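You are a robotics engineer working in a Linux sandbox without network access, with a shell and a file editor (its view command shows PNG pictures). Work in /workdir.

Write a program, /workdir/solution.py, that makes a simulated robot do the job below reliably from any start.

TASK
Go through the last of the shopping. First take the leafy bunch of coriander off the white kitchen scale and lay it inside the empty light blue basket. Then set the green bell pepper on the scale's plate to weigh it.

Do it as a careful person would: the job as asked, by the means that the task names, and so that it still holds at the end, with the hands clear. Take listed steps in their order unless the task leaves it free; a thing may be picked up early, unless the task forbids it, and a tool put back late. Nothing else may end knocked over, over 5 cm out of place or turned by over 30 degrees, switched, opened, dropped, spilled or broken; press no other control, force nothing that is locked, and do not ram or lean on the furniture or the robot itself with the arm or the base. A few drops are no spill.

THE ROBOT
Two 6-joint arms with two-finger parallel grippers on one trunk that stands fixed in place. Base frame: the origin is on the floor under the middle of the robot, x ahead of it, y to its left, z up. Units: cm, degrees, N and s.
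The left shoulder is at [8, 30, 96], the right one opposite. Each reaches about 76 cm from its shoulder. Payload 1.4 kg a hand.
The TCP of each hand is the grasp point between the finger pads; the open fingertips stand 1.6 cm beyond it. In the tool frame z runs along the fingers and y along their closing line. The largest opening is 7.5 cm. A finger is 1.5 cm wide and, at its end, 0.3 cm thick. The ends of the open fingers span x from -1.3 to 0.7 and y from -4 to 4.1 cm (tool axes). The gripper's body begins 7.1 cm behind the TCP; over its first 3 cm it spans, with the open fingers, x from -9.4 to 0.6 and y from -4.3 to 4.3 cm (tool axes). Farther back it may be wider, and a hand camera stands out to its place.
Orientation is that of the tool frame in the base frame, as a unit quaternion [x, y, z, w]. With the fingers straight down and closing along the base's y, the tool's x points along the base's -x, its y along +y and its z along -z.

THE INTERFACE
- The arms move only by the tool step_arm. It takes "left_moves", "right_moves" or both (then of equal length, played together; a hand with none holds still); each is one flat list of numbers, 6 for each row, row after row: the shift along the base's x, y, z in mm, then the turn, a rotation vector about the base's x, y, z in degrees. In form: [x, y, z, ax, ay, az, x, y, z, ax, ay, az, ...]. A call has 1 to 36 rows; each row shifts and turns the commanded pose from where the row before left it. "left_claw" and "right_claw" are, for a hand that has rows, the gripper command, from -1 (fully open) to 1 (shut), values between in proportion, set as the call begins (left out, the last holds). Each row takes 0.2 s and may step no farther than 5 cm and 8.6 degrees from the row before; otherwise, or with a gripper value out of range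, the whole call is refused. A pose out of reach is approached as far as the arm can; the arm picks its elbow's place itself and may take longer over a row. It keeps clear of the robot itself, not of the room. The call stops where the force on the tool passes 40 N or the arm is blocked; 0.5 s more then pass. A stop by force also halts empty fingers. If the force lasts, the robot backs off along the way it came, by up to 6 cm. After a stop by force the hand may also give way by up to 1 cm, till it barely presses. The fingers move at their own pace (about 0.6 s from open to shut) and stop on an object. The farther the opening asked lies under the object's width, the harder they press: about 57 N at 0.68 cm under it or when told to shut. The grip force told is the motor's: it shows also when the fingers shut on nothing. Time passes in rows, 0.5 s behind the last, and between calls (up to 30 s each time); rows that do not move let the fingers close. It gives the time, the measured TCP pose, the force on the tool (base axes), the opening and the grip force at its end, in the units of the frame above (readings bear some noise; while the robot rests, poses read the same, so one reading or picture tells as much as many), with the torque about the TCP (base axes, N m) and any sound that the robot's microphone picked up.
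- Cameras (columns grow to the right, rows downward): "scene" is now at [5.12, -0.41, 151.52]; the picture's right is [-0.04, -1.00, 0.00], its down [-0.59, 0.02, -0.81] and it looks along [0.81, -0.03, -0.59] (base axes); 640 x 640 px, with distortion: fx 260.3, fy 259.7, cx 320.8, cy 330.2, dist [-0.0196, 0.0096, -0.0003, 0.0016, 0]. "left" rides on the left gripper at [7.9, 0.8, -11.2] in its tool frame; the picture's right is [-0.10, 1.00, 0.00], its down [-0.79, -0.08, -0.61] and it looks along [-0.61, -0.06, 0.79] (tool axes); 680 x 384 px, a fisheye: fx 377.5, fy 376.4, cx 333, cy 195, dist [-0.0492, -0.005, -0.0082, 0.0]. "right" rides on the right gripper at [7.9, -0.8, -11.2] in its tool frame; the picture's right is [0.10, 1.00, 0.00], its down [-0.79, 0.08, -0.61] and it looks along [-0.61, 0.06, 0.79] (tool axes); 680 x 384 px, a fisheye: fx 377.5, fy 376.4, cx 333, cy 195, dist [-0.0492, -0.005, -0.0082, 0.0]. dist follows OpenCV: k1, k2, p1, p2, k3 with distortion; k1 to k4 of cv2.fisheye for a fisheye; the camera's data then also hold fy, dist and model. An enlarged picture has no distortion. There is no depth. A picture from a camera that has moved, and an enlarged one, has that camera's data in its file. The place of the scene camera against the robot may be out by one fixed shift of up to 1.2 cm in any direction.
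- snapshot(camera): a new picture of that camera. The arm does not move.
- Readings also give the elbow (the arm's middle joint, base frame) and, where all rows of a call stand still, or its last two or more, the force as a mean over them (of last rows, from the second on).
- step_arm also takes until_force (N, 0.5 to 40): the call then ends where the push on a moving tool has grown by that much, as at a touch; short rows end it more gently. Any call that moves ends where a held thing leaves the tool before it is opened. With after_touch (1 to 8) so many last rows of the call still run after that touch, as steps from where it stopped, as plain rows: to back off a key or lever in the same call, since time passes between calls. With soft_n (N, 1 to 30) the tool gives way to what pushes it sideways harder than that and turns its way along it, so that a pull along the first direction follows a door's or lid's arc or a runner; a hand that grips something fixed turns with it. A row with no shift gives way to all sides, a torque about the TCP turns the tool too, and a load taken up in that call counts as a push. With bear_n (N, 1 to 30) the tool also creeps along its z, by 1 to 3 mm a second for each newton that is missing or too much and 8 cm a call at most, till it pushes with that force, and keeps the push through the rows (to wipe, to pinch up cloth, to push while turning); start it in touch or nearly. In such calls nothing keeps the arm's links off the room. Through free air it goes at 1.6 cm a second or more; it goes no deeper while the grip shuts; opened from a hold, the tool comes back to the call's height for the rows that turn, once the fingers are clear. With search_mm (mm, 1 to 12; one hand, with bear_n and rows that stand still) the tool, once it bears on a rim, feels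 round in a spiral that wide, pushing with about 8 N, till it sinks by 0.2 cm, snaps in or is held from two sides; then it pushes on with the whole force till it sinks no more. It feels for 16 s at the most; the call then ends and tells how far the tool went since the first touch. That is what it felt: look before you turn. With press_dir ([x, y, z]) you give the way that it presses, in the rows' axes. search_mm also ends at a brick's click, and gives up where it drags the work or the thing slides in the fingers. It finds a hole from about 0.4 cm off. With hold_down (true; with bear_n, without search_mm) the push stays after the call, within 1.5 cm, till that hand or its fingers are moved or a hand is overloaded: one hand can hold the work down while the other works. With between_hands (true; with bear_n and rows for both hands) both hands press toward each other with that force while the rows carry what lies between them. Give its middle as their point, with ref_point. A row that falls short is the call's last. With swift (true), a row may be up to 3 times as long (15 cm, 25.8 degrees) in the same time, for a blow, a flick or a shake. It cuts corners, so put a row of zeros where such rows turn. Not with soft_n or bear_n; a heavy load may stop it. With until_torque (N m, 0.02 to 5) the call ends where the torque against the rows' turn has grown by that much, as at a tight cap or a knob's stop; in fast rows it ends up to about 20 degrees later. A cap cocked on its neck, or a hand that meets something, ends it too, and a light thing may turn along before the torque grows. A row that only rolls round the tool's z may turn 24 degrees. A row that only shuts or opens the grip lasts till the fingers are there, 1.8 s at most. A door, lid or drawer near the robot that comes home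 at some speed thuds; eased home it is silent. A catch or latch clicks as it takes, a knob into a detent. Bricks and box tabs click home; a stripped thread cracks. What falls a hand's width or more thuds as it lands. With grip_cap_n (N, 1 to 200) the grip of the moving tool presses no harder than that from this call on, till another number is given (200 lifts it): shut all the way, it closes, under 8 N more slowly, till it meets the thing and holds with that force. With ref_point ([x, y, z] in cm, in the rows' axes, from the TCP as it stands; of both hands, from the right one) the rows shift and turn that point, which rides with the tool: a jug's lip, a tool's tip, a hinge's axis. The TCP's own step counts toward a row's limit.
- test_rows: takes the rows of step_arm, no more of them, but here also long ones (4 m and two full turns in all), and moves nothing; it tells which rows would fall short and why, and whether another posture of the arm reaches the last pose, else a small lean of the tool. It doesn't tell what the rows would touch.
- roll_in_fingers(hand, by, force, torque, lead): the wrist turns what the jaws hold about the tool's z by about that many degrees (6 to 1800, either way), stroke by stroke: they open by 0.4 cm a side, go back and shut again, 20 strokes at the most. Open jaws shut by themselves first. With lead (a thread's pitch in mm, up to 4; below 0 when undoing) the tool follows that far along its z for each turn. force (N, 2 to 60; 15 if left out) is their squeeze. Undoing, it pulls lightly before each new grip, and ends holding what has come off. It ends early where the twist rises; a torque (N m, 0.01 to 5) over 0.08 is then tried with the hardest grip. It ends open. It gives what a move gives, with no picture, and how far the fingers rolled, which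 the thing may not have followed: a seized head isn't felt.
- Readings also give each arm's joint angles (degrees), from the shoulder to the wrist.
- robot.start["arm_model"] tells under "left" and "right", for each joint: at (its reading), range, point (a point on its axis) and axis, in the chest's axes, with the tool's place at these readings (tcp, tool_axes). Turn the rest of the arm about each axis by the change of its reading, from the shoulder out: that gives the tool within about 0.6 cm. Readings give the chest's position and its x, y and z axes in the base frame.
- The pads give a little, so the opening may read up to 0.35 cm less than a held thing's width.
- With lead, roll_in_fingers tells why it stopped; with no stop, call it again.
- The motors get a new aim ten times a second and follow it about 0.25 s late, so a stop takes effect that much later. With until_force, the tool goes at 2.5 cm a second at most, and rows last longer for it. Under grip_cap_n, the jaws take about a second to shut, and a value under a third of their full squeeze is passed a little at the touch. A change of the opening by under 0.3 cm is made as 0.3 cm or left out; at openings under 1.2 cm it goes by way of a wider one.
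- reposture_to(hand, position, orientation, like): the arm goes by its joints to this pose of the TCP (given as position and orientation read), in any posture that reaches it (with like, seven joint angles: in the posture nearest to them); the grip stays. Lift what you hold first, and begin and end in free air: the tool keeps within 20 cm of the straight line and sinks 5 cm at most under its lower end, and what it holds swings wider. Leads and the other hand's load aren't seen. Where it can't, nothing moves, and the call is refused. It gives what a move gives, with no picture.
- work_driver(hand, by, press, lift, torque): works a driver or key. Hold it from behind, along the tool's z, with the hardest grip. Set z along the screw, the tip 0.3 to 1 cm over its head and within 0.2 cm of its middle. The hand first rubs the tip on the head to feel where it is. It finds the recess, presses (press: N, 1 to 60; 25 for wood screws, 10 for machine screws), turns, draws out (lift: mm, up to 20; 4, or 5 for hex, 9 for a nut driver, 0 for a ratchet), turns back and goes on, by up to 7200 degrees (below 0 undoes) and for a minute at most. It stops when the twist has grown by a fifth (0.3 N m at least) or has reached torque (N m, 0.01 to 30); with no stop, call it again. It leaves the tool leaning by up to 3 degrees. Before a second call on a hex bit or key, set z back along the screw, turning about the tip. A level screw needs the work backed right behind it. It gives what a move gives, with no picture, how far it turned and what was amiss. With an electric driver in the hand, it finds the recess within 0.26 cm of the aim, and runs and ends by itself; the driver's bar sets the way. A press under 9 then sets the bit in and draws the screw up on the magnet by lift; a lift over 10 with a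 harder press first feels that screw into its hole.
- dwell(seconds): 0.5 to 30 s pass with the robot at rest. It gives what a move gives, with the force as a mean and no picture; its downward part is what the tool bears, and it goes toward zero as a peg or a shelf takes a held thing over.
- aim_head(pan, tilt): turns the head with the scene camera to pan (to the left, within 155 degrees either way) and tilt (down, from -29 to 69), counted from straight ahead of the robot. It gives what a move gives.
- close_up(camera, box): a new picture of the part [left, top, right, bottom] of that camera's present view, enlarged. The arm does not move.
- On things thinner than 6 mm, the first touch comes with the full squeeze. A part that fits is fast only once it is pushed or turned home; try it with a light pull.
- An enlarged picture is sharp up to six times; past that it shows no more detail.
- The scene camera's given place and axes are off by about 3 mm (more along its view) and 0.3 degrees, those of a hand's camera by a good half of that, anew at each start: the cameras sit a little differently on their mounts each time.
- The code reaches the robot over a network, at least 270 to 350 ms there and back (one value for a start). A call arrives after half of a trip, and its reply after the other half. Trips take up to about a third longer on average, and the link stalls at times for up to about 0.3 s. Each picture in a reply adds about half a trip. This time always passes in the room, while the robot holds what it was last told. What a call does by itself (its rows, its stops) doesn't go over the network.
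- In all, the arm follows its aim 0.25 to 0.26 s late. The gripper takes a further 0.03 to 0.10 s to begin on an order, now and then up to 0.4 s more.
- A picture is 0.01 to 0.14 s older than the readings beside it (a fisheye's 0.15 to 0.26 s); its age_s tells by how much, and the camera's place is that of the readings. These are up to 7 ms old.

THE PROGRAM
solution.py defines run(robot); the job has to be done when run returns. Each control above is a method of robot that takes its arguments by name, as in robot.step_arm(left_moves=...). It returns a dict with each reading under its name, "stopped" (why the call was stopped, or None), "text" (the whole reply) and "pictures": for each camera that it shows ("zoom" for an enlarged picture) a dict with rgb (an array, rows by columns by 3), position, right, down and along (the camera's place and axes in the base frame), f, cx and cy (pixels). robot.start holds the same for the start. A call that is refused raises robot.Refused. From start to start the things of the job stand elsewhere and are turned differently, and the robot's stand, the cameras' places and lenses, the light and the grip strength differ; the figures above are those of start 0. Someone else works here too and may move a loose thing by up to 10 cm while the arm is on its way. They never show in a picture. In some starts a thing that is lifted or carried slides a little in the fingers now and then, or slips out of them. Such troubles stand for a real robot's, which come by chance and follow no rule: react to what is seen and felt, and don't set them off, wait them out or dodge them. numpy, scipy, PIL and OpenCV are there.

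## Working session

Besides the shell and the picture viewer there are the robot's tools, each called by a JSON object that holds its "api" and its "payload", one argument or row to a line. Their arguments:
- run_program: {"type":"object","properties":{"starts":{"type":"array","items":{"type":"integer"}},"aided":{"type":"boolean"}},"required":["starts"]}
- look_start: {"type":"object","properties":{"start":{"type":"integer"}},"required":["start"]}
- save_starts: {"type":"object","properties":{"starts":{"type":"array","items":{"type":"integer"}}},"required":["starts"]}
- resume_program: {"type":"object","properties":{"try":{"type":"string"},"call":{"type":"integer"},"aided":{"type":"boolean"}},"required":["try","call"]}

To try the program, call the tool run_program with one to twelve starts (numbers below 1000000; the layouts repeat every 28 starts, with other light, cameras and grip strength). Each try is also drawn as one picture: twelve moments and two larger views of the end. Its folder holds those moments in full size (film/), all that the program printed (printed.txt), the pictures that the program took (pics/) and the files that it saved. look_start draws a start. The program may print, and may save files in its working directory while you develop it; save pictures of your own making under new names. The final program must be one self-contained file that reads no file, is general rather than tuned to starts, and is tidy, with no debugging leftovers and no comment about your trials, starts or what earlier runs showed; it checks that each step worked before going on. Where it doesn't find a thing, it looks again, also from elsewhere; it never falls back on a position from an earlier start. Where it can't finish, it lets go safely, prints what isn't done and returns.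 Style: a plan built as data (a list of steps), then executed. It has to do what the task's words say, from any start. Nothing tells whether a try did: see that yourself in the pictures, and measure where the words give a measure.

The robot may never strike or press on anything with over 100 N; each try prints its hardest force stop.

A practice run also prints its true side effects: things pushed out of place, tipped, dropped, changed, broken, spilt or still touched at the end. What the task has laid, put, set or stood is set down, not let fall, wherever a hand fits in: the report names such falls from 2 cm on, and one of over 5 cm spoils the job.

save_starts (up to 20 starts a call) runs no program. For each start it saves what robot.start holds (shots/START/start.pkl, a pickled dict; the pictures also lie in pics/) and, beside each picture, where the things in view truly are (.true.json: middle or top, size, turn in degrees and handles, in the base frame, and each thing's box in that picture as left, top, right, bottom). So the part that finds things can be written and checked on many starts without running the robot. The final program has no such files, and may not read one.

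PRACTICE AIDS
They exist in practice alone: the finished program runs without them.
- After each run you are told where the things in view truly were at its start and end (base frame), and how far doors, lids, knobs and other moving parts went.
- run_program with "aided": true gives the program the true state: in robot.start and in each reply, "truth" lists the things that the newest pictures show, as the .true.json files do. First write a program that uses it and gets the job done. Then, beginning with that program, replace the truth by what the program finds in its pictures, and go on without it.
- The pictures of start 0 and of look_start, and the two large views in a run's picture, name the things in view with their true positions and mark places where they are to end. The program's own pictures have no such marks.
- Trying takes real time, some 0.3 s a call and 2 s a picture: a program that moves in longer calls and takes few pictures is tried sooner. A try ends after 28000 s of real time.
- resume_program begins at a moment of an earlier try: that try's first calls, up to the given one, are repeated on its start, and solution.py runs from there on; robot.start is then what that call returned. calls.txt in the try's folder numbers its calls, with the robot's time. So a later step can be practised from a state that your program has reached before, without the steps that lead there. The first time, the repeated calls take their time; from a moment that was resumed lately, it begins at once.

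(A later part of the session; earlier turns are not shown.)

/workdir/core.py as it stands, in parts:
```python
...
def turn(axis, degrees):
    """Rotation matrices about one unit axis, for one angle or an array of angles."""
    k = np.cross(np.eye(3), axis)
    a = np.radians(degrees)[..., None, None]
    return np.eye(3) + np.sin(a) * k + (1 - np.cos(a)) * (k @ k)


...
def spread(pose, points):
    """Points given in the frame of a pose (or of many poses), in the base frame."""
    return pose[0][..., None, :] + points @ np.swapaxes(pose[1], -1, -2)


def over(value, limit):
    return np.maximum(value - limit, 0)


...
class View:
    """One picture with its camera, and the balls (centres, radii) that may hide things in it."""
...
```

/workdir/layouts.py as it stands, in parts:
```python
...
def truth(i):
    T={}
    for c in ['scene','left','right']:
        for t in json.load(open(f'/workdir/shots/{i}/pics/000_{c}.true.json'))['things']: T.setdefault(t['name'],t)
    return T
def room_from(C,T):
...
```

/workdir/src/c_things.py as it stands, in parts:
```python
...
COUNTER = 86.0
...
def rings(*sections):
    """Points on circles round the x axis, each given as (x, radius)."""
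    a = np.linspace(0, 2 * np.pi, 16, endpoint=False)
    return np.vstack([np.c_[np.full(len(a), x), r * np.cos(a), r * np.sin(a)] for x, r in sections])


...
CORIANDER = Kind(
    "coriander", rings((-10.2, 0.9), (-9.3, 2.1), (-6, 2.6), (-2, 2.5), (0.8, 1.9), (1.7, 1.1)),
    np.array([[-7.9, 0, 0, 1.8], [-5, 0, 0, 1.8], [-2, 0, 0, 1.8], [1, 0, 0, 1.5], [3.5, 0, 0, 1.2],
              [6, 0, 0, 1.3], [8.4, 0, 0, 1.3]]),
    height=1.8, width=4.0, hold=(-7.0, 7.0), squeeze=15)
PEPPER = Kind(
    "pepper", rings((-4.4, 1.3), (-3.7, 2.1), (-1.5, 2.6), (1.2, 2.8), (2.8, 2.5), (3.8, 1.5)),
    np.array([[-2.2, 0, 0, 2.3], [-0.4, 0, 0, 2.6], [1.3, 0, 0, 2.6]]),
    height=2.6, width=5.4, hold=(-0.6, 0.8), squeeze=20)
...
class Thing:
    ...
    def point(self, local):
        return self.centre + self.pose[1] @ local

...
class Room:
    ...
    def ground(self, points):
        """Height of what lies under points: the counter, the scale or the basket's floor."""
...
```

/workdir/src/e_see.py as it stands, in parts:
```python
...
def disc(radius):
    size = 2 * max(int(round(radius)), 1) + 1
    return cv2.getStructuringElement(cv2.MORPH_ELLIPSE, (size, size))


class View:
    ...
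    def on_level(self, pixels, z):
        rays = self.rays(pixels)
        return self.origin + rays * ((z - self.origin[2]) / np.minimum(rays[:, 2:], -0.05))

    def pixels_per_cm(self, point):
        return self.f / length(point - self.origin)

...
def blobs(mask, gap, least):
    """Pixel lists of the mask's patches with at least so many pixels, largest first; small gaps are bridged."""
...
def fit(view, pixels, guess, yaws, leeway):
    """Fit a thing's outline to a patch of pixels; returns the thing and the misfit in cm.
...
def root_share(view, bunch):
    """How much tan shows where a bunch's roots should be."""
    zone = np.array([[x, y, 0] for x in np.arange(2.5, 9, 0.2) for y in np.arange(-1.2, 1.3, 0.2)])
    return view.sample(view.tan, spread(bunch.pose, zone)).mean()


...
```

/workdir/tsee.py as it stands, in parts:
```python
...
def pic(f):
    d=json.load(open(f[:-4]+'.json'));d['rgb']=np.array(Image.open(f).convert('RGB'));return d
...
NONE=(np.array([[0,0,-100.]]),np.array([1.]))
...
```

```bash
cd /workdir; cat src/c_things.py src/d_plan.py
```

```text
# ---------------------------------------------------------------- the things

COUNTER = 86.0
PLATE = COUNTER + 1.8
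BASKET_FLOOR = COUNTER + 0.4
BASKET_DEPTH = 13.0
SCALE_HALF = np.array([11.0, 8.5])
PLATE_MIDDLE = np.array([1.8, 0, 1.8])
TARE_BUTTON = np.array([-8.6, -5.5, 1.8])


def rings(*sections):
    """Points on circles round the x axis, each given as (x, radius)."""
    a = np.linspace(0, 2 * np.pi, 16, endpoint=False)
    return np.vstack([np.c_[np.full(len(a), x), r * np.cos(a), r * np.sin(a)] for x, r in sections])


def rounded_rectangle(half_length, half_width, radius, z):
    a = np.radians(np.arange(7.5, 360, 15))
    corners = np.sign(np.c_[np.cos(a), np.sin(a)]) * [half_length - radius, half_width - radius]
    return np.c_[corners + radius * np.c_[np.cos(a), np.sin(a)], np.full(len(a), z)]


@dataclass(eq=False)
class Kind:
    """What a thing looks like, in its own frame: x runs along it, toward the roots or the stalk."""
    name: str
    outline: np.ndarray = None     # points whose hull is its coloured part
    balls: np.ndarray = None       # balls (x, y, z, radius) that cover it
    height: float = 0.0            # of its frame over what it lies on
    width: float = 0.0             # between the fingers
    hold: tuple = (0.0, 0.0)       # the stretch along it that may be gripped
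    squeeze: float = 0.0


CORIANDER = Kind(
    "coriander", rings((-10.2, 0.9), (-9.3, 2.1), (-6, 2.6), (-2, 2.5), (0.8, 1.9), (1.7, 1.1)),
    np.array([[-7.9, 0, 0, 1.8], [-5, 0, 0, 1.8], [-2, 0, 0, 1.8], [1, 0, 0, 1.5], [3.5, 0, 0, 1.2],
              [6, 0, 0, 1.3], [8.4, 0, 0, 1.3]]),
    height=1.8, width=4.0, hold=(-7.0, 7.0), squeeze=15)
PEPPER = Kind(
    "pepper", rings((-4.4, 1.3), (-3.7, 2.1), (-1.5, 2.6), (1.2, 2.8), (2.8, 2.5), (3.8, 1.5)),
    np.array([[-2.2, 0, 0, 2.3], [-0.4, 0, 0, 2.6], [1.3, 0, 0, 2.6]]),
    height=2.6, width=5.4, hold=(-0.6, 0.8), squeeze=20)
BASKET = Kind(
    "basket", np.vstack([rounded_rectangle(14.7, 10.4, 5, z) for z in (12.1, 13)]
                        + [rounded_rectangle(11.2, 7.3, 1.7, 0.2)]))
SCALE = Kind("scale", np.vstack([rounded_rectangle(*SCALE_HALF, 2, z) for z in (0, 1.8)]))


@dataclass(eq=False)
class Thing:
    kind: Kind
    centre: np.ndarray
    yaw: float

    @property
    def pose(self):
        return self.centre, turn(Z, self.yaw)

    def local(self, points):
        return (points - self.centre) @ self.pose[1]

    def point(self, local):
        return self.centre + self.pose[1] @ local

    def balls(self):
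        return spread(self.pose, self.kind.balls[:, :3]), self.kind.balls[:, 3]

    def distance(self, points):
        """From points to the thing's surface."""
        p = self.local(points)
        if self.kind is BASKET:
            rise = np.clip(p[..., 2] / BASKET_DEPTH, 0, 1)
            side = rectangle_distance(p, 10.95 + 2 * rise, 7.05 + 1.9 * rise, 1.8 + 1.3 * rise)
            wall = np.hypot(side, over(p[..., 2], BASKET_DEPTH - 0.2)) - 0.2
            rim = np.hypot(side - 1.3, p[..., 2] - BASKET_DEPTH + 0.6) - 0.7
            return np.minimum(wall, rim)
        if self.kind is SCALE:
            return length(p - TARE_BUTTON) - 1.5
        ends = self.kind.balls[[0, -1], 0]
        p[..., 0] -= np.clip(p[..., 0], *ends)
        return length(p) - self.kind.balls[:, 3].max()


def rectangle_distance(points, half_length, half_width, radius=0.0):
    """Signed distance in x and y to a rounded rectangle, below 0 inside."""
    u, v = np.abs(points[..., 0]) - half_length + radius, np.abs(points[..., 1]) - half_width + radius
    return np.hypot(over(u, 0), over(v, 0)) + np.minimum(np.maximum(u, v), 0) - radius


class Room:
    """What is known of the counter and the things on it."""

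    def __init__(self):
        self.things = {}

    def ground(self, points):
        """Height of what lies under points: the counter, the scale or the basket's floor."""
        level = np.full(points.shape[:-1], COUNTER)
        if SCALE in self.things:
            outside = rectangle_distance(self.things[SCALE].local(points), *SCALE_HALF)
            level = np.maximum(level, PLATE - over(outside, 0.5))
        if BASKET in self.things:
            outside = rectangle_distance(self.things[BASKET].local(points), 11, 7)
            level = np.maximum(level, BASKET_FLOOR - over(outside, 0))
        return level

    def clearance(self, points, but=None):
        """From points to the nearest thing that must not be touched."""
        gaps = [thing.distance(points) for kind, thing in self.things.items() if kind is not but]
        return np.min(gaps + [np.full(points.shape[:-1], 50.0)], 0)


# ---------------------------------------------------------------- choosing grips and ways

def search(cost, ranges, count=3000, rounds=14):
    """The parameters within the ranges that cost least, by sampling ever closer round the best."""
    random = np.random.default_rng(0)
    low, high = np.array(ranges, float).T
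    samples = random.uniform(low, high, (count, len(low)))
    best, best_cost = samples[:0], np.zeros(0)
    for k in range(rounds):
        best, best_cost = np.vstack([best, samples]), np.r_[best_cost, cost(*samples.T)]
        keep = np.argsort(best_cost)[:4 + 36 * (rounds - k) // rounds]
        best, best_cost = best[keep], best_cost[keep]
        parents = best[random.integers(len(best), size=count // 6)]
        step = random.normal(size=parents.shape) * (random.random(parents.shape) < 3 / len(low))
        step *= (high - low) * 0.2 * 0.15 ** (k / rounds)
        mix = (best[random.integers(len(best), size=len(parents))] - parents) * (random.random(parents.shape) < 0.2)
        samples = np.clip(parents + step + mix, low, high)
    return best_cost[0], best[0]


def posture_cost(room, hand, pose, gap, kind):
    """How ill the arm stands at tool poses: near its limits, or near things other than the one it handles."""
    posture, slack = posture_of(hand, pose)
    cost = ((beyond_limits(posture) ** 2).sum(-1) + (over(np.abs(posture[..., 5]), 103) / 8) ** 2
            + (over(posture[..., 3], 80) / 6) ** 2 + (posture[..., 4] / 50) ** 2
            + (over(1.5, slack) / 1.2) ** 2 + 60 * over(0.3, slack))
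    centres, radii = arm_balls(hand, posture, gap)
    clear = room.clearance(centres, but=kind) - radii
    above = (centres[..., 2] - room.ground(centres) - radii)[..., TIPS.stop:].min(-1)
    nearest = np.minimum(clear.min(-1), above + 0.5)
    return cost + (over(2.8, nearest) / 1.0) ** 2 + 12 * over(1, nearest)


def opening_for(kind):
    return min(kind.width + 2.8, OPEN)


def tip_height(room, pose, gap):
    """How high the lower fingertip is over what lies under it."""
    tips = hand_balls(gap)[TIPS]
    centres = spread(pose, tips[:, :3])
    return (centres[..., 2] - tips[:, 3] - room.ground(centres)).min(-1)


def pick_pose(room, thing, facing, skew, lean, bank, along):
    """The tool's pose to grip a thing, and the thing's pose in the tool frame once the fingers have shut.

    The tool faces either end, is skewed about the vertical, leans along the thing and banks round it.
    """
    kind = thing.kind
    held = turn(Z, facing) @ turn(X, bank) @ turn(Y, lean) @ DOWN
    rotation = turn(Z, thing.yaw + skew) @ held
    along = np.asarray(along)[..., None]
    core = thing.centre + along * thing.pose[1][..., 0]
    inward = -rotation[..., 2]
    lacking = 0.35 - tip_height(room, (core, rotation), opening_for(kind))
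    back = np.maximum(lacking / np.maximum(inward[..., 2], 0.2), -0.3)
    position = core + back[..., None] * inward
    in_tool = np.swapaxes(held, -1, -2)
    return (position, rotation), (back[..., None] * Z - along * in_tool[..., 0], in_tool), back


def pick_cost(room, hand, thing, facing, skew, lean, bank, along):
    pose, grip, back = pick_pose(room, thing, facing, skew, lean, bank, along)
    cost = (posture_cost(room, hand, pose, opening_for(thing.kind), thing.kind)
            + (skew / 15) ** 2 + (lean / 35) ** 2 + (bank / 20) ** 2 + (over(back, 0.4) / 0.4) ** 2
            + (along / 5) ** 2)
    return cost, pose, grip


def place_pose(room, kind, grip, spot, yaw, bank, slope):
    """The tool's pose to lay a gripped thing on a spot, the thing's balls there and the height it is let go at."""
    lying = turn(Z, yaw) @ turn(Y, slope) @ turn(X, bank)
    rotation = lying @ np.swapaxes(grip[1], -1, -2)
    position = spot - apply(rotation, grip[0])
    balls = spread((spot, lying), kind.balls[:, :3])
    rest = (room.ground(balls) + kind.balls[:, 3] - balls[..., 2]).max(-1)
    rise = np.maximum(rest, 0.2 - tip_height(room, (position, rotation), kind.width + 1.0))
    fall = spot[..., 2] + rise - room.ground(spot) - kind.height
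    lift = rise[..., None] * Z
    return (position + lift, rotation), balls + lift[..., None, :], fall


def place_cost(room, hand, kind, grip, spot, yaw, bank, slope):
    pose, balls, fall = place_pose(room, kind, grip, spot, yaw, bank, slope)
    clear = (room.clearance(balls, but=kind) - kind.balls[:, 3]).min(-1)
    rolls = 60 if kind is CORIANDER else 10
    cost = (posture_cost(room, hand, pose, kind.width + 1.0, kind) + (fall / 0.8) ** 2 + 10 * over(fall, 1.6)
            + (bank / rolls) ** 2 + (slope / 10) ** 2 + (over(1.2, clear) / 0.5) ** 2)
    return cost, pose
```

```bash
cd /workdir; cat src/e_see.py; cat tsee.py layouts.py build.py
```

```text
# ---------------------------------------------------------------- seeing

def disc(radius):
    size = 2 * max(int(round(radius)), 1) + 1
    return cv2.getStructuringElement(cv2.MORPH_ELLIPSE, (size, size))


class View:
    """One picture with its camera, and the balls (centres, radii) that may hide things in it."""

    def __init__(self, picture, blockers, margin):
        self.origin = np.array(picture["position"], float)
        self.axes = np.array([picture[name] for name in ("right", "down", "along")], float)
        self.f = picture["f"]
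        self.matrix = np.array([[self.f, 0, picture["cx"]], [0, picture.get("fy", self.f), picture["cy"]], [0, 0, 1]])
        self.dist = np.array(picture.get("dist", np.zeros(5)), float)
        self.fisheye = picture.get("model") == "fisheye"
        self.blockers, self.margin = blockers, margin
        rgb = cv2.GaussianBlur(np.asarray(picture["rgb"], np.float32), (0, 0), 0.8) + 3
        self.size = np.array(rgb.shape[1::-1])
        shares = rgb / rgb.mean(-1, keepdims=True)
        greyish = (np.ptp(shares, axis=-1) < 0.3) & (rgb.min(-1) > 40)
        if greyish.mean() > 0.1:
            rgb /= np.median(shares[greyish], 0)
        red, green, blue = np.moveaxis(rgb, -1, 0)
        self.light = np.log(rgb.mean(-1))
        self.green = (green > 1.17 * red) & (green > 1.35 * blue) & (green > 18)
        self.blue = (blue > 1.27 * red) & (blue > 1.1 * green) & (blue > 45)
        self.tan = (red > 1.35 * blue) & (red > 0.95 * green) & (red > 40)

    def pixels(self, points):
        local = ((points - self.origin) @ self.axes.T).reshape(-1, 1, 3)
        local[..., 2] = np.maximum(local[..., 2], 0.25 * length(local))
        project = cv2.fisheye.projectPoints if self.fisheye else cv2.projectPoints
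        return project(local, np.zeros(3), np.zeros(3), self.matrix, self.dist)[0].reshape(points.shape[:-1] + (2,))

    def rays(self, pixels):
        undistort = cv2.fisheye.undistortPoints if self.fisheye else cv2.undistortPoints
        flat = undistort(np.asarray(pixels, float).reshape(-1, 1, 2), self.matrix, self.dist)[:, 0]
        rays = np.c_[flat, np.ones(len(flat))] @ self.axes
        return rays / length(rays)[:, None]

    def on_level(self, pixels, z):
        rays = self.rays(pixels)
        return self.origin + rays * ((z - self.origin[2]) / np.minimum(rays[:, 2:], -0.05))

    def pixels_per_cm(self, point):
        return self.f / length(point - self.origin)

    def sample(self, image, points):
        pixels = self.pixels(points).astype(np.float32).reshape(-1, points.shape[-2], 2)
        return cv2.remap(image.astype(np.float32), pixels, None, cv2.INTER_LINEAR).reshape(points.shape[:-1])

    def miss(self, rays, balls):
        """By how much each ray misses the nearest of some balls."""
        centres = balls[0] - self.origin
        aside = (centres ** 2).sum(-1) - over(rays @ centres.T, 0) ** 2
        return (np.sqrt(over(aside, 0)) - balls[1]).min(-1)

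    def shows(self, points):
        """Whether the lines of sight to points lie inside the picture and clear of the blockers."""
        pixels, rays = self.pixels(points), points - self.origin
        inside = ((pixels > 3) & (pixels < self.size - 4)).all(-1)
        return inside & (self.miss(rays / length(rays)[..., None], self.blockers) > self.margin)


def blobs(mask, gap, least):
    """Pixel lists of the mask's patches with at least so many pixels, largest first; small gaps are bridged."""
    mask = cv2.medianBlur(mask.astype(np.uint8), 3)
    _, labels = cv2.connectedComponents(cv2.morphologyEx(mask, cv2.MORPH_CLOSE, disc(gap)))
    labels *= mask
    sizes = np.bincount(labels.ravel())
    return [np.argwhere(labels == k)[:, ::-1] for k in np.argsort(-sizes) if k and sizes[k] >= least]


def fit(view, pixels, guess, yaws, leeway):
    """Fit a thing's outline to a patch of pixels; returns the thing and the misfit in cm.

    The patch's and the outline's reach are compared in many directions. Where the patch ends at
    a blocker or the picture's edge, the outline may reach farther. Leeway is how far x, y and z may
    be expected to lie from the guess.
    """
    rays = view.rays(cv2.convexHull(pixels.astype(np.int32))[:, 0])
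    ahead = rays.mean(0) / length(rays.mean(0))
    across = np.cross(ahead, view.axes[0])
    across /= length(across)
    a = np.linspace(0, 2 * np.pi, 36, endpoint=False)
    directions = np.outer(np.cos(a), across) + np.outer(np.sin(a), np.cross(ahead, across))
    distance = length(guess.centre - view.origin)

    def reach(vectors):
        return distance * (vectors / np.maximum(vectors @ ahead, 0.2 * length(vectors))[:, None]) @ directions.T

    seen = reach(rays)
    whole = view.shows(view.origin + distance * rays)[seen.argmax(0)]

    def errors(values):
        outline = spread((values[:3], turn(Z, values[3])), guess.kind.outline)
        error = reach(outline - view.origin).max(0) + values[4] - seen.max(0)
        error = np.where(whole, error, np.minimum(error, 0))
        return np.r_[error / 0.5, (values[:3] - guess.centre) / leeway, values[4] / 0.15]

    best = min((least_squares(errors, np.r_[guess.centre, yaw, 0], x_scale=[1, 1, 1, 10, 0.3], loss="soft_l1",
                              bounds=([-np.inf] * 4 + [-0.5], [np.inf] * 4 + [0.5]), max_nfev=40) for yaw in yaws),
               key=lambda result: result.cost)
    misfit = 0.5 * np.sqrt((best.fun[:len(a)] ** 2).sum() / max(whole.sum(), 1))
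    return Thing(guess.kind, best.x[:3], best.x[3]), misfit if whole.sum() >= 10 else np.inf


def blue_patches(view):
    """Patches of blue on the counter near the robot, each with the point that it lies at."""
    scale = view.f / 85
    for pixels in blobs(view.blue, 0.5 * scale, 30 * scale ** 2):
        point = view.on_level(pixels.mean(0), COUNTER + 6)[0]
        if 25 < point[0] < 100 and abs(point[1]) < 90:
            yield pixels, point


def find_basket(view):
    fits = [fit(view, pixels, Thing(BASKET, np.r_[point[:2], COUNTER], 0), (0, 45, 90, 135), (50, 50, 0.01))
            for pixels, point in blue_patches(view) if len(pixels) > 120 * view.pixels_per_cm(point) ** 2]
    basket, misfit = min(fits, key=lambda pair: pair[1], default=(None, np.inf))
    return basket if misfit < 0.55 else None


def contrast(image, weight, sigma):
    """Each pixel's brightness against its surroundings, with strong differences capped."""
    mean = cv2.GaussianBlur(image * weight, (0, 0), sigma) / (cv2.GaussianBlur(weight, (0, 0), sigma) + 1e-3)
    return np.tanh((image - mean) / 0.08) * weight


def find_scale(view, middle, reach):
    """Match a drawing of the scale's top (plate, display, button) against the counter seen from above."""
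    step, half = 1 / 3, 42

    def grid(n, m):
        return np.dstack(np.meshgrid(np.arange(-n, n + 1), np.arange(-m, m + 1), [0], indexing="ij")) * step

    points = grid(*(np.array(reach) / step).astype(int) + half) + [middle[0], middle[1], PLATE]
    coloured = cv2.dilate((view.green | view.blue | view.tan).astype(np.uint8), disc(0.4 * view.pixels_per_cm(middle)))
    weight = (view.shows(points) & (view.sample(coloured, points) < 0.2)).astype(np.float32)
    top = contrast(view.sample(view.light, points), weight, 0.8 / step)
    best = (0, None)
    for yaw in range(0, 360, 4):
        p = grid(half, half) @ turn(Z, yaw)
        outside = rectangle_distance(p, *SCALE_HALF, 2)
        drawing = (0.25 * (outside < 0) - 0.4 * (rectangle_distance(p + [8.6, 0, 0], 1.2, 3) < 0)
                   - 1.2 * (length((p - TARE_BUTTON)[..., :2]) < 0.9)).astype(np.float32)
        drawing = contrast(cv2.GaussianBlur(drawing, (0, 0), 0.6), np.ones_like(drawing), 0.8 / step)
        area = (outside < 1.5).astype(np.float32)
        drawing *= area
        energy = cv2.matchTemplate(top ** 2, area, cv2.TM_CCORR) + 0.01 * area.sum()
        shown = cv2.matchTemplate(weight, drawing ** 2, cv2.TM_CCORR)
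        score = cv2.matchTemplate(top, drawing, cv2.TM_CCORR) / np.sqrt(energy * np.maximum(shown, 0.5 * (drawing ** 2).sum()))
        row, column = np.unravel_index(score.argmax(), score.shape)
        if score.max() > best[0]:
            best = score.max(), Thing(SCALE, np.r_[points[row + half, column + half, :2], COUNTER], yaw)
    view.score = best[0]
    return best[1] if best[0] > 0.5 else None


def green_spots(view):
    """Points within the arms' reach where something small and green lies."""
    scale, spots = view.f / 85, []
    for pixels in blobs(view.green, 0.4 * scale, 4 * scale ** 2):
        point = view.on_level(pixels.mean(0), COUNTER + 3)[0]
        area = len(pixels) / view.pixels_per_cm(point) ** 2
        if area < 150 and point[0] > 25 and min(length(point - arm_root(hand)) for hand in HANDS) < 84:
            spots.append(point)
    return spots


def root_share(view, bunch):
    """How much tan shows where a bunch's roots should be."""
    zone = np.array([[x, y, 0] for x in np.arange(2.5, 9, 0.2) for y in np.arange(-1.2, 1.3, 0.2)])
    return view.sample(view.tan, spread(bunch.pose, zone)).mean()


def find_greens(view, room, point):
    """The pepper (smooth) and the coriander (rough, with roots) in an enlarged picture, each with its misfit."""
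    scale = view.pixels_per_cm(point)
    green = view.green.astype(np.float32)
    inner = cv2.erode(green, disc(0.15 * scale))
    detail = np.abs(cv2.GaussianBlur(view.light, (0, 0), 0.05 * scale) - cv2.GaussianBlur(view.light, (0, 0), 0.2 * scale))
    rough = cv2.GaussianBlur(np.minimum(detail, 0.1) * inner, (0, 0), 0.7 * scale) / (cv2.GaussianBlur(inner, (0, 0), 0.7 * scale) + 1e-4)
    view.rough = rough
    smooth = cv2.morphologyEx((view.green & (rough < 0.045)).astype(np.uint8), cv2.MORPH_CLOSE, disc(0.6 * scale))
    smooth = cv2.dilate(cv2.morphologyEx(smooth, cv2.MORPH_OPEN, disc(1.2 * scale)), disc(0.8 * scale)) > 0
    for kind, mask in ((PEPPER, view.green & smooth), (CORIANDER, view.green & ~smooth)):
        for pixels in blobs(mask, 0.4 * scale, 12 * scale ** 2):
            level = room.ground(view.on_level(pixels.mean(0), COUNTER + 3)[0])
            guess = Thing(kind, view.on_level(pixels.mean(0), level + kind.height)[0], 0)
            thing, misfit = fit(view, pixels, guess, range(0, 360, 60), (50, 50, 0.01))
            if kind is CORIANDER:
                flipped = replace(thing, centre=thing.point([-8.5, 0, 0]), yaw=thing.yaw + 180)
                thing = max(thing, flipped, key=lambda bunch: root_share(view, bunch))
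                thing, misfit = fit(view, pixels, thing, [thing.yaw], (50, 50, 0.01))
                misfit += 3 * over(0.15, root_share(view, thing))
            rise = room.ground(thing.centre) - level
            sight = thing.centre - view.origin
            yield replace(thing, centre=thing.centre + sight * rise / sight[2]), misfit


import core as C, time, sys, pickle, glob, json
from core import *
from layouts import *
from PIL import Image
np.set_printoptions(precision=1,suppress=True,linewidth=200)
def pic(f):
    d=json.load(open(f[:-4]+'.json'));d['rgb']=np.array(Image.open(f).convert('RGB'));return d
def err(a,b,mod=360):
    if a is None: return 'NONE'
    return str(np.r_[(a.centre-b.centre)[:2],(a.yaw-b.yaw+mod/2)%mod-mod/2])
NONE=(np.array([[0,0,-100.]]),np.array([1.]))
if __name__=='__main__':
  for i in IDS:
    s=pickle.load(open(f'shots/{i}/start.pkl','rb'));room=room_from(C,truth(i));t0=time.time()
    bl=[arm_balls(h,posture_of(h,(np.array(s[h+'_position']),Rotation.from_quat(s[h+'_orientation']).as_matrix()))[0],7.5) for h in HANDS]
    v=View(s['pictures']['scene'],(np.vstack([b[0] for b in bl]),np.concatenate([b[1] for b in bl])),2)
    b=find_basket(v);t1=time.time();sc=find_scale(v,np.array([55,5,88.]),(20,45))
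    print(i,'basket',err(b,room.things[BASKET],180),'scale',err(sc,room.things[SCALE]),'%.2f'%v.score,'spots',len(green_spots(v)),'%.1f %.1f'%(t1-t0,time.time()-t1))
  for d in sorted(glob.glob('runs/005_*')):
    i=int(d.split('start')[1]);room=room_from(C,truth(i))
    v=View(pic(d+'/pics/009_scene.png'),NONE,2)
    b=find_basket(v);sc=find_scale(v,np.array([55,5,88.]),(20,45))
    print(i,'basket',err(b,room.things[BASKET],180),'scale',err(sc,room.things[SCALE]),'%.2f'%v.score,'spots',*[p[:2] for p in green_spots(v)])
    for f,k in [('010',CORIANDER),('011',PEPPER)]:
        v=View(pic(d+f'/pics/{f}_zoom.png'),NONE,2)
        for t,m in find_greens(v,room,room.things[k].centre):
            px=v.pixels(spread(t.pose,np.array([[-2,0,0],[-1,0,0],[0,0,0.]]))).astype(int).clip(0,639)
            print('     ',f,t.kind.name,err(t,room.things[t.kind]),'%.2f'%m,'rough %.3f'%v.rough[px[:,1],px[:,0]].mean(),'roots %.2f'%root_share(v,t))
import json,numpy as np
def truth(i):
    T={}
    for c in ['scene','left','right']:
        for t in json.load(open(f'/workdir/shots/{i}/pics/000_{c}.true.json'))['things']: T.setdefault(t['name'],t)
    return T
def room_from(C,T):
    r=C.Room()
    cen=lambda t: np.array(t.get('centre',t.get('top')),float)
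    for n,k in [('coriander bunch',C.CORIANDER),('green pepper',C.PEPPER)]:
        if n in T: r.things[k]=C.Thing(k,cen(T[n]),T[n]['yaw'])
    if 'blue basket' in T: r.things[C.BASKET]=C.Thing(C.BASKET,np.r_[cen(T['blue basket'])[:2],86],T['blue basket']['yaw'])
    if 'kitchen scale pan' in T:
        t=T['kitchen scale pan'];a=np.radians(t['yaw']+90)
        r.things[C.SCALE]=C.Thing(C.SCALE,np.r_[cen(t)[:2]-1.8*np.array([np.cos(a),np.sin(a)]),86],t['yaw']+90)
    return r
IDS=[i for i in range(28) if i!=21]
import glob
src=''.join(open(f).read() for f in sorted(glob.glob('/workdir/src/*.py'))).rstrip()+'\n'
open('/workdir/core.py','w').write(src)
```

```bash
cd /workdir; cat feas2.py; cat feas3.py; cat lib0.py; cat solution.py; cat tpep.py; cat shots/0/pics/000_scene.true.json | head -80
```

```text
import core as C, time, sys
from core import *
from layouts import *
np.set_printoptions(precision=1,suppress=True,linewidth=200)
def unsteady(room,spot,yaw):
    feet=spread((spot,turn(Z,yaw)),np.array([[-6,2,0],[-6,-2,0],[3,2,0],[3,-2,0.]]))
    g=room.ground(feet);sc=room.things[SCALE]
    return 10*np.ptp(g,axis=-1)+5*over(sc.centre[0]-11,feet[...,0].min(-1))
for i in [0,1,2,5,6,8,9,11,12,13,17,18,19,20,22,24,25,27]:
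    room=room_from(C,truth(i));th=room.things[CORIANDER];b=room.things[BASKET];t0=time.time();res=[]
    for h1,h2 in [('left','right'),('left','left'),('right','right')]:
        def cost(f1,skew,lean,bank,along,x,y,yaw,b1,f2,lean2,along2,end,u,v,dy,b2,parts=False):
            c1,pose,grip=pick_cost(room,h1,th,180*np.round(f1),skew,lean,bank,along)
            spot=np.stack([x,y,0*x],-1);spot[:,2]=room.ground(spot)+1.8
            c2,_=place_cost(room,h1,CORIANDER,grip,spot,yaw,b1,0*b1);c2=c2+unsteady(room,spot,yaw)
            t2=Thing(CORIANDER,spot,yaw)
            c3,pose,grip=pick_cost(room,h2,t2,180*np.round(f2),0*x,lean2,0*x,along2)
            spot=spread(b.pose,np.stack([u,v,0*u],-1))
            c4,pose2=place_cost(room,h2,CORIANDER,grip,spot,b.yaw+180*np.round(end)+dy,b2,0*x)
            return (c1,c2,c3,c4) if parts else c1+c2+c3+c4
        c,x=search(cost,[(0,1),(-30,30),(-55,55),(-30,30),CORIANDER.hold,(35,65),(-25,25),(-200,200),(-30,30),(0,1),(-30,30),CORIANDER.hold,(0,1),(-1.5,1.5),(-4,4),(-20,20),(-60,60)],rounds=40)
        res.append((c,h1,h2,x[1:9],np.array(cost(*x[:,None],parts=True)).ravel()))
    r=min(res,key=lambda r:r[0]);print(i,'%.1f'%r[0],*r[1:],np.array([r[0] for r in res]),'%.1fs'%(time.time()-t0))
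for i in IDS:
    room=room_from(C,truth(i));th=room.things[PEPPER];b=room.things[SCALE];del room.things[CORIANDER];res=[]
    for hand in HANDS:
        def cost(f,skew,lean,bank,along,u,v,yaw,b2,parts=False):
            c1,pose,grip=pick_cost(room,hand,th,180*np.round(f),skew,lean,bank,along)
            spot=spread(b.pose,np.stack([u+1.8,v,0*u],-1))
            c2,pose2=place_cost(room,hand,PEPPER,grip,spot,yaw,b2,0*b2);c2=c2+u*u+v*v
            return (c1,c2,posture_of(hand,pose)[1],posture_of(hand,pose2)[1]) if parts else c1+c2
        c,x=search(cost,[(0,1),(-25,25),(-65,65),(-60,60),PEPPER.hold,(-1.5,1.5),(-1.5,1.5),(-200,200),(-20,20)],rounds=25)
        res.append((c,hand,x[1:],np.array(cost(*x[:,None],parts=True)).ravel()))
    r=min(res,key=lambda r:r[0]);print('pepper',i,'%.1f'%r[0],*r[1:])
import core as C, time, sys
from core import *
from layouts import *
np.set_printoptions(precision=1,suppress=True,linewidth=200)
# best place in the basket with a free choice of grip
for i in [1,2,9,12,13,17,20,22,24,25]:
    room=room_from(C,truth(i));th=room.things[CORIANDER];b=room.things[BASKET]
    for hand in HANDS:
      res=[]
      for f in (0,180):
       for end in (0,180):
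        def cost(lean,along,u,v,dy,b2,sl,parts=False):
            _,grip,_=pick_pose(room,th,f,0*lean,lean,0*lean,along)
            spot=spread(b.pose,np.stack([u,v,0*u],-1))
            c2,pose2=place_cost(room,hand,CORIANDER,grip,spot,b.yaw+end+dy,b2,sl)
            if parts:
                q,s=posture_of(hand,pose2);ce,r=arm_balls(hand,q,5);cl=(room.clearance(ce,CORIANDER)-r)[0]
                return np.r_[s,place_pose(room,CORIANDER,grip,spot,b.yaw+end+dy,b2,sl)[2],cl.min(),cl.argmin()],q[0]
            return c2+(along/5)**2+(lean/35)**2
        c,x=search(cost,[(-55,55),CORIANDER.hold,(-2,2),(-4,4),(-40,40),(-60,60),(-20,20)],rounds=20)
        res.append((c,f,x,*cost(*x[:,None],parts=True)))
      r=min(res,key=lambda r:r[0])
      if r[0]<15 or hand=='right': print(i,hand,'%.1f'%r[0],*r[1:])
import numpy as np, pickle
from scipy.spatial.transform import Rotation as Rot
np.set_printoptions(precision=2,suppress=True,linewidth=160)
SIDE={'left':1,'right':-1}
L1=26.4;L2=np.hypot(24.5,6);DEL=np.arctan2(6,24.5);L3=7.4;L4=16.63;OFF=4.4
def ik(hand,p,R):
    p=np.asarray(p,float);x=R[...,0];z=R[...,2]
    W=p-L4*z-OFF*x-np.array([6,30*SIDE[hand],96])
    psi=np.arctan2(W[...,1],W[...,0]);c,s=np.cos(psi),np.sin(psi)
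    r=np.hypot(W[...,0],W[...,1])-2
    zr=c*z[...,0]+s*z[...,1];zs=-s*z[...,0]+c*z[...,1]
    th=np.arctan2(zr,-z[...,2]);side=np.arcsin(np.clip(zs,-1,1))
    Pr=r-L3*np.sin(th);Ph=W[...,2]+L3*np.cos(th);D=np.hypot(Pr,Ph)
    b=np.arccos(np.clip((D*D-L1*L1-L2*L2)/(2*L1*L2),-1,1))
    j2=np.arctan2(Pr,Ph)-np.arctan2(L2*np.sin(b),L1+L2*np.cos(b))
    j4=b+DEL;j5=np.pi-th-j2-j4
    x0=np.stack([-np.cos(th)*c,-np.cos(th)*s,-np.sin(th)],-1)
    roll=np.arctan2((np.cross(x0,x)*z).sum(-1),(x0*x).sum(-1))
    return np.degrees(np.stack([psi,j2,j4,j5,side,roll],-1)),L1+L2-D
def fk(hand,q):
    psi,j2,j4,j5,side,roll=np.radians(q)
    th=np.pi-j2-j4-j5
    R=(Rot.from_euler('z',psi)*Rot.from_euler('y',-th)*Rot.from_euler('x',side)*Rot.from_euler('y',np.pi)*Rot.from_euler('z',roll)).as_matrix()
    r=2+L1*np.sin(j2)+L2*np.sin(j2+j4-DEL)+L3*np.sin(th);h=L1*np.cos(j2)+L2*np.cos(j2+j4-DEL)-L3*np.cos(th)
    W=np.array([6+r*np.cos(psi),30*SIDE[hand]+r*np.sin(psi),96+h])
    return W+L4*R[:,2]+OFF*R[:,0],R
def pose(r,h): return np.array(r[h+'_position']),Rot.from_quat(r[h+'_orientation']).as_matrix()
def rows(poses):
    out=[]
    for (p0,R0),(p1,R1) in zip(poses,poses[1:]):
        out+=list((p1-p0)*10)+list(np.degrees(Rot.from_matrix(R1@R0.T).as_rotvec()))
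    return [float(v) for v in out]
def jpath(hand,a,b,step=3,turn=6):
    qa=ik(hand,*a)[0];qb=ik(hand,*b)[0]
    for n in range(1,200):
        P=[a]+[fk(hand,qa+(qb-qa)*k/n) for k in range(1,n)]+[b]
        r=np.array(rows(P)).reshape(-1,6)
        if np.linalg.norm(r[:,:3],axis=1).max()<step*10 and np.linalg.norm(r[:,3:],axis=1).max()<turn: return P
if __name__=='__main__':
    for st in [0,7,11]:
        s=pickle.load(open(f'shots/{st}/start.pkl','rb'))
        for h in SIDE:
            q,m=ik(h,*pose(s,h));print(q,s[h+'_joint angles'],fk(h,q)[0]-pose(s,h)[0],np.abs(fk(h,q)[1]-pose(s,h)[1]).max())
    q=[20,30,70,40,25,60];print(ik('left',*fk('left',q)))

def proj(c,P):
    d=np.asarray(P,float)-c['position'];z=d@c['along']
    return np.stack([c['cx']+c['f']*(d@c['right'])/z,c['cy']+c.get('fy',c['f'])*(d@c['down'])/z],-1)
def lift_path(h,a,ztop):
    p,R=a;P=[a];psi=np.radians(ik(h,p,R)[0][0]);ax=np.array([np.sin(psi),-np.cos(psi),0]);t=0
    while P[-1][0][2]<ztop:
        p=p+[0,0,1.5]
        while True:
            R2=Rot.from_rotvec(ax*np.radians(t)).as_matrix()@R;q,m=ik(h,p,R2)
            if q[3]<84 and m>1: break
            t+=.5
        P.append((p,R2))
    return P
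import sys; sys.path.insert(0,'/workdir')
from lib0 import *
def run(robot):
    r=robot.start;log={}
    cmd={h:pose(r,h) for h in SIDE}
    robot.step_arm(left_moves=[0]*12,right_moves=[0]*12,left_claw=0.6,right_claw=0.6)
    for h in SIDE:
        P=lift_path(h,cmd[h],108)
        r=robot.step_arm(**{h+'_moves':rows(P)});cmd[h]=P[-1]
        P=jpath(h,cmd[h],fk(h,[55*SIDE[h],-15,85,70,0,0]))
        r=robot.step_arm(**{h+'_moves':rows(P)});cmd[h]=P[-1]
        print(r['stopped'],pose(r,h)[0],cmd[h][0])
    robot.aim_head(pan=0,tilt=48)
    r=robot.snapshot(camera='scene');c=r['pictures']['scene'];T={t['name']:t for t in r['truth']}
    log['scene']=c;log['truth']=T
    for n,size in [('kitchen scale pan',38),('green pepper',24),('blue basket',50)]:
        t=T[n];P=np.array(t.get('centre',t.get('top')),float);P[2]=max(P[2],92.5) if 'basket' in n else P[2]
        u=proj(c,P);w=size/2*c['f']/((P-c['position'])@c['along'])
        u=np.clip(u,w,640-w)
        r=robot.close_up(camera='scene',box=[int(v) for v in (u[0]-w,u[1]-w,u[0]+w,u[1]+w)])
        log[n]=r['pictures']['zoom']
    pickle.dump(log,open('log.pkl','wb'))
from tsee import *
ims=[]
for d in sorted(glob.glob('runs/005_*')):
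    i=int(d.split('start')[1]);room=room_from(C,truth(i));p=pic(d+'/pics/011_zoom.png');v=View(p,NONE,2);T=room.things[PEPPER]
    t,m=min([r for r in find_greens(v,room,T.centre) if r[0].kind is PEPPER],key=lambda r:r[1])
    im=p['rgb'][...,::-1].copy()
    cv2.polylines(im,[cv2.convexHull(v.pixels(spread(t.pose,PEPPER.outline)).astype(np.int32))],True,(0,0,255))
    for th,col in((t,(0,0,255)),(replace(T,centre=t.centre),(255,0,0))):
        a=v.pixels(spread(th.pose,np.array([[-4.5,0,0],[5.5,0,0.]]))).astype(int);cv2.arrowedLine(im,tuple(a[0]),tuple(a[1]),col,1,tipLength=.05)
    cv2.putText(im,str(i),(140,160),0,.7,(0,0,0),2)
    ims.append(im[130:510,130:510])
cv2.imwrite('view/a.png',np.vstack([np.hstack(ims[:5]),np.hstack(ims[5:])]))
{"time_s": 0.0, "things": [{"name": "coriander bunch", "centre": [55.0, -1.6, 89.5], "size": [19.2, 4.1, 3.4], "yaw": -90.0, "tilt": 1, "foot_top_z": [87.6, 91.3], "box": [284, 394, 355, 412]}, {"name": "green pepper", "centre": [62.7, 29.2, 88.6], "size": [9.1, 5.5, 5.4], "yaw": 37.0, "tilt": 20, "foot_top_z": [84.5, 92.7], "box": [209, 377, 230, 401]}, {"name": "kitchen scale pan", "top": [54.8, -4.1, 87.8], "size": [14.6, 14.0], "yaw": -90.0}, {"name": "kitchen scale tare button", "centre": [44.4, -9.6, 87.9], "handles": [[44.4, -9.6, 88.1]], "moves": "slides", "axis": [0.0, 0.0, -1.0], "now": -0.0, "shut_open": [0.0, 0.2], "box": [346, 435, 353, 441]}, {"name": "right basket handle", "centre": [55.9, -30.2, 98.6], "handles": [[55.9, -26.2, 98.6]], "moves": "turns", "axis": [1.0, 0.02, 0.0], "pivot": [56.1, -38.1, 98.6], "now": -0.0, "shut_open": [0.0, 100.0], "box": [400, 349, 436, 407]}, {"name": "top left unit drawer", "centre": [58.8, 43.5, 73.5], "handles": [[34.2, 43.5, 75.1]], "moves": "slides", "axis": [-1.0, 0.0, 0.0], "now":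 0.0, "shut_open": [0.0, 47.5], "box": [100, 484, 267, 515]}, {"name": "blue basket", "centre": [56.1, -40.6, 92.5], "size": [28.8, 21.0, 13.0], "yaw": 91.0, "tilt": 0, "foot_top_z": [86.0, 99.0], "box": [399, 351, 522, 425]}, {"name": "kitchen scale", "centre": [53.0, -4.1, 86.9], "size": [17.0, 22.0, 1.8], "yaw": -90.0, "tilt": 0, "foot_top_z": [86.0, 87.8], "box": [296, 383, 361, 450]}, {"name": "left basket handle", "centre": [56.3, -51.0, 98.6], "handles": [[56.3, -55.0, 98.6]], "moves": "turns", "axis": [-1.0, -0.02, 0.0], "pivot": [56.1, -43.1, 98.6], "now": -0.0, "shut_open": [0.0, 100.0], "box": [447, 348, 524, 403]}, {"name": "second left unit drawer", "centre": [58.8, 43.5, 60.1], "handles": [[34.2, 43.5, 61.7]], "moves": "slides", "axis": [-1.0, 0.0, 0.0], "now": 0.0, "shut_open": [0.0, 47.5], "box": [96, 494, 272, 533]}, {"name": "measuring jug", "centre": [53.0, 72.0, 93.2], "size": [17.3, 12.0, 14.5], "yaw": 110.0, "tilt": 0, "foot_top_z": [86.0, 100.5], "handles": [[50.3, 79.6, 94.0]], "box": [-9, 370, 77, 417]}, {"name": "right middle cupboard door", "centre": [38.9, -46.3, 48.5], "handles": [[34.2, -31.1, 69.6]], "moves": "turns", "axis": [0.0, 0.0, 1.0], "pivot": [38.0, -66.2, 48.4], "now": 0.0, "shut_open": [0.0, 108.0], "box": [381, 473, 555, 551]}, {"name": "green bean", "centre": [72.7, -41.7, 94.5], "size": [8.5, 1.4, 1.4], "yaw": -103.0, "tilt": 54, "foot_top_z": [93.1, 96.0], "box": [421, 346, 446, 349]}]}
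```

View /workdir/start0/pics/000_scene.png

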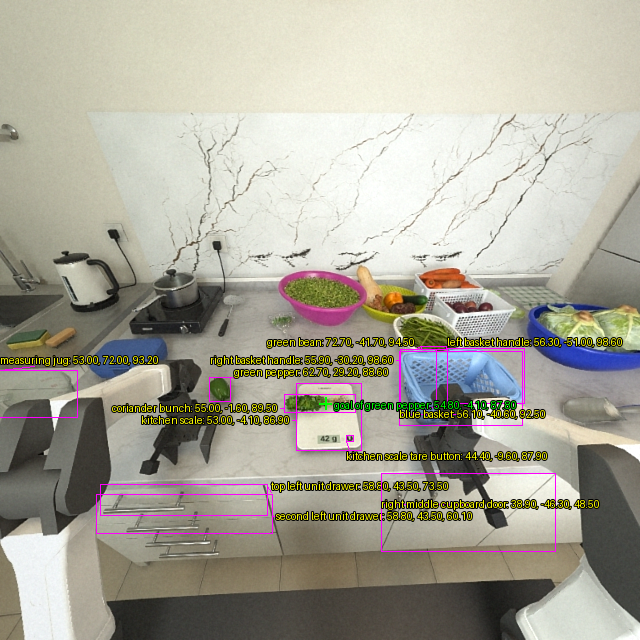

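```bash
cd /workdir; python3 - <<'E'
import re
p='src/c_things.py';s=open(p).read()
s=s.replace('''"pepper", rings((-4.4, 1.3), (-3.7, 2.1), (-1.5, 2.6), (1.2, 2.8), (2.8, 2.5), (3.8, 1.5)),''',
'''"pepper",
    rings((-4.2, 1.3), (-3.85, 1.75), (-0.9, 2.6), (1, 2.7), (2.2, 2.45), (3.15, 1.8), (4.6, 0.1)) @ turn(Y, 10.5),''')
open(p,'w').write(s)
p='src/e_see.py';s=open(p).read()
s=s.replace("self.light = np.log(rgb.mean(-1))","self.light, self.shade = np.log(rgb.mean(-1)), np.log(green + 7)")
i=s.index("def find_greens")
s=s[:i]+'''def part_greens(view, scale):
    """The green of a picture parted into smooth (pepper) and rough (leaves): each pixel goes with the nearest core."""
    def blur(image, cm):
        return cv2.GaussianBlur(image.astype(np.float32), (0, 0), cm * scale)

    inner = cv2.erode(cv2.morphologyEx(view.green.astype(np.uint8), cv2.MORPH_CLOSE, disc(0.5 * scale)), disc(0.5 * scale))
    busy = np.abs(blur(view.shade, 0.1) - blur(view.shade, 0.2)) > 0.018
    rough = blur(busy * inner, 0.9) / (blur(inner, 0.9) + 1e-4)
    view.rough = rough
    cores = [cv2.erode(inner * mask, disc(0.5 * scale)) for mask in (rough < 0.4, rough > 0.55)]
    to_smooth, to_rough = (cv2.distanceTransform(1 - core, cv2.DIST_L2, 3) for core in cores)
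    smooth = (to_smooth < to_rough) & (to_smooth < 4.5 * scale)
    return {PEPPER: view.green & smooth, CORIANDER: view.green & ~smooth}


def find_greens(view, room, point):
    """The pepper and the coriander in an enlarged picture, each with its misfit."""
    scale = view.pixels_per_cm(point)
    for kind, mask in part_greens(view, scale).items():
        for pixels in blobs(mask, 0.4 * scale, 12 * scale ** 2):
            level = room.ground(view.on_level(pixels.mean(0), COUNTER + 3)[0])
            guess = Thing(kind, view.on_level(pixels.mean(0), level + kind.height)[0], 0)
            thing, misfit = fit(view, pixels, guess, range(0, 360, 60), (50, 50, 0.01))
            if kind is CORIANDER:
                flipped = replace(thing, centre=thing.point([-8.5, 0, 0]), yaw=thing.yaw + 180)
                thing = max(thing, flipped, key=lambda bunch: root_share(view, bunch))
                thing, misfit = fit(view, pixels, thing, [thing.yaw], (50, 50, 0.01))
                misfit += 3 * over(0.15, root_share(view, thing))
            rise = room.ground(thing.centre) - level
            sight = thing.centre - view.origin
            yield replace(thing, centre=thing.centre + sight * rise / sight[2]), misfit


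'''
open(p,'w').write(s)
E
python3 build.py; python3 tsee.py
```

```text
0 basket [-0.8 -0.2 -0.7] scale [-0.7  0.1  0. ] 0.72 spots 2 0.3 0.8
1 basket [ 1.2 -1.9  0.4] scale [ 0.7 -1.2  0. ] 0.72 spots 2 0.2 0.6
2 basket [ 0.5  0.4 -0.2] scale [0.  0.6 0. ] 0.65 spots 1 0.2 0.8
3 basket NONE scale [ 1.7 -0.1  0. ] 0.63 spots 2 0.2 1.0
4 basket [  9.9  90.1 -64.2] scale [0.7 0.6 0. ] 0.67 spots 2 0.3 0.8
5 basket [ 1.4 -0.4 -0.9] scale [0.9 0.  0. ] 0.64 spots 2 0.3 1.1
6 basket [ 0.5 -0.6  1.8] scale [ 0.3 -0.2  0. ] 0.74 spots 2 0.2 0.7
7 basket [-0.   0.3  0.6] scale [-0.1  0.7  0. ] 0.74 spots 5 0.2 0.9
8 basket [ 0.9 -0.9  0.4] scale [ 0.7 -0.3  0. ] 0.72 spots 2 0.3 0.9
9 basket [1.3 0.2 1.9] scale [1.  0.5 0. ] 0.64 spots 3 0.3 1.0
10 basket [ 1.9 -0.2  2.1] scale [1.7 0.5 0. ] 0.72 spots 2 0.2 0.8
11 basket [ 1.5 -0.9 -0.5] scale [ 1.  -0.3  0. ] 0.65 spots 5 0.3 1.0
12 basket [ 1.4  0.1 -0.6] scale [1.3 0.7 0. ] 0.65 spots 1 0.3 0.8
13 basket [ 1.3 -0.   0. ] scale [0.7 0.5 0. ] 0.65 spots 2 0.3 0.9
14 basket NONE scale [-0.3 -0.1  0. ] 0.71 spots 5 0.3 0.8
15 basket [ 12.6  92.4 -65.1] scale [ 0.7 -0.3  0. ] 0.71 spots 2 0.3 0.9
16 basket [ 0.8 -0.8  0.2] scale [ 0.3 -0.1  0. ] 0.71 spots 3 0.3 0.9
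17 basket [1.  0.1 0. ] scale [0.3 0.2 0. ] 0.76 spots 2 0.3 1.0
18 basket [ 0.4 -0.4 -0.6] scale [ 0.  -0.3  0. ] 0.75 spots 3 0.3 0.8
19 basket [ 1.6 -1.3  1.1] scale [ 1.  -0.2  0. ] 0.57 spots 1 0.2 1.2
20 basket [ 0.1 -0.1  0.1] scale [ 0.  -0.1  0. ] 0.70 spots 1 0.3 0.8
22 basket [ 0.2 -1.   0.3] scale [-0.3 -0.6  0. ] 0.69 spots 1 0.3 1.0
23 basket [1.2 0.  0.9] scale [1.  0.2 0. ] 0.69 spots 3 0.3 0.8
24 basket [0.5 0.2 1.4] scale [0.3 0.3 0. ] 0.78 spots 1 0.3 0.9
25 basket [ 0.6 -0.6  1. ] scale [ 0.3 -0.2  0. ] 0.72 spots 2 0.3 0.8
26 basket [-0.1 -0.2 -1. ] scale [-0.   0.3  0. ] 0.77 spots 3 0.3 0.9
27 basket [ 0.1 -0.5 -1.5] scale [0.  0.1 0. ] 0.72 spots 2 0.2 0.8
0 basket [-0.6 -0.5 -0.9] scale [-0.7  0.1  0. ] 0.69 spots [54.9  2.3] [61.2 28.9]
      010 coriander [-0.5 -0.6  1.2] 0.13 rough 0.791 roots 0.62
      011 pepper [-0.6  0.1  7.8] 0.25 rough 0.245 roots 0.00
1 basket [ 1.1 -1.9 -0.9] scale [ 0.7 -1.2  0. ] 0.70 spots [61.5  4.8] [76.8 16.9]
      010 pepper [ 0.8 -0.9 -0.3] 0.10 rough 0.283 roots 0.00
      010 coriander [ 1.  -1.7  1.5] 0.13 rough 0.803 roots 0.68
      011 pepper [ 0.8 -0.9  0.1] 0.10 rough 0.235 roots 0.00
      011 coriander [  1.    6.5 167.9] 0.49 rough 0.810 roots 0.00
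2 basket [ 0.5  0.4 -0.4] scale [0.  0.9 0. ] 0.67 spots [60.7 25.7] [62.  46.3]
      010 coriander [0.4 0.3 3.1] 0.18 rough 0.784 roots 0.56
      011 pepper [-0.2  1.4 -1. ] 0.09 rough 0.275 roots 0.00
26 basket [-0.1 -0.1 -0.6] scale [-0.   0.3  0. ] 0.75 spots [49.   9.8] [53.1 24.9] [ 83.2 -52.7]
      010 coriander [ 0.1 -0.2  2.7] 0.16 rough 0.798 roots 0.63
      011 pepper [-0.2  0.1 -1.7] 0.05 rough 0.222 roots 0.00
27 basket [ 0.1 -0.3 -0.9] scale [0.  0.1 0. ] 0.71 spots [50.5 14.4] [65.1 21.8]
      010 pepper [ 0.1 -0.3 -0.2] 0.05 rough 0.109 roots 0.00
      010 coriander [ 0.3 -0.6  2.9] 0.16 rough 0.807 roots 0.68
      011 pepper [ 0.1 -0.4 -0.2] 0.04 rough 0.092 roots 0.00
      011 coriander [  0.9   7.9 176. ] 0.52 rough 0.796 roots 0.00
3 basket [ 2.1 -1.1  0.8] scale [ 1.7 -0.1  0. ] 0.62 spots [52.3 -6.5] [45.3 12.8]
      010 coriander [ 2.  -0.5  1.5] 0.12 rough 0.786 roots 0.70
      011 pepper [ 1.7  0.2 -0.2] 0.07 rough 0.047 roots 0.00
4 basket [ 1.  -0.4 -0.9] scale [0.3 0.3 0. ] 0.71 spots [56.1 -2.9] [57.8 17.2] [ 84.  -57.8]
      010 coriander [ 0.6 -0.2  1.6] 0.12 rough 0.809 roots 0.66
      011 pepper [   0.1    0.2 -176.7] 0.25 rough 0.127 roots 0.00
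5 basket [ 1.4 -0.4  0.2] scale [0.9 0.  0. ] 0.66 spots [57.8  4.3] [78.5 16.8]
      010 coriander [ 1.3 -0.6  1.5] 0.13 rough 0.797 roots 0.69
      011 pepper [ 2.1  0.3 -2.7] 0.43 rough 0.231 roots 0.00
6 basket [ 0.7 -0.5  0.1] scale [ 0.3 -0.2  0. ] 0.75 spots [56.  13.1] [52.5 35.8] [ 84.3 -54. ]
      010 coriander [ 0.7 -0.9  2.7] 0.16 rough 0.792 roots 0.60
      011 pepper [ 0.5 -0.4 20.1] 0.28 rough 0.175 roots 0.00
      011 coriander [  0.7  30.5 132.6] 2.30 rough 0.106 roots 0.00
7 basket [-0.2  0.4  0.7] scale [-0.1  0.7  0. ] 0.71 spots [44.3 10.2] [60.1 19.8] [ 78.3 -51.4] [ 81.2 -47.9]
      010 pepper [-0.5  0.9 -2. ] 0.09 rough 0.260 roots 0.00
      010 coriander [0.1 0.2 2.6] 0.15 rough 0.812 roots 0.67
      011 pepper [-0.6  0.9 -2.3] 0.09 rough 0.234 roots 0.00
```

```bash
cd /workdir; cat > tpep.py <<'E'
from tsee import *
ims=[]
for d in sorted(glob.glob('runs/005_*')):
    i=int(d.split('start')[1]);room=room_from(C,truth(i));p=pic(d+'/pics/011_zoom.png');v=View(p,NONE,2);T=room.things[PEPPER]
    t,m=min([r for r in find_greens(v,room,T.centre) if r[0].kind is PEPPER],key=lambda r:r[1])
    im=p['rgb'][...,::-1].copy();im2=im.copy()
    g=part_greens(v,v.pixels_per_cm(T.centre));im2[g[PEPPER]]=(0,255,0);im2[g[CORIANDER]]=(255,0,255)
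    cv2.polylines(im,[cv2.convexHull(v.pixels(spread(t.pose,PEPPER.outline)).astype(np.int32))],True,(0,0,255))
    cv2.putText(im,str(i),(170,180),0,.7,(0,0,0),2)
    ims.append(np.vstack([im[160:480,160:480],im2[160:480,160:480]]))
cv2.imwrite('view/a.png',np.vstack([np.hstack(ims[:5]),np.hstack(ims[5:])]))
E
python3 tpep.py
```

```text
(no output)
```

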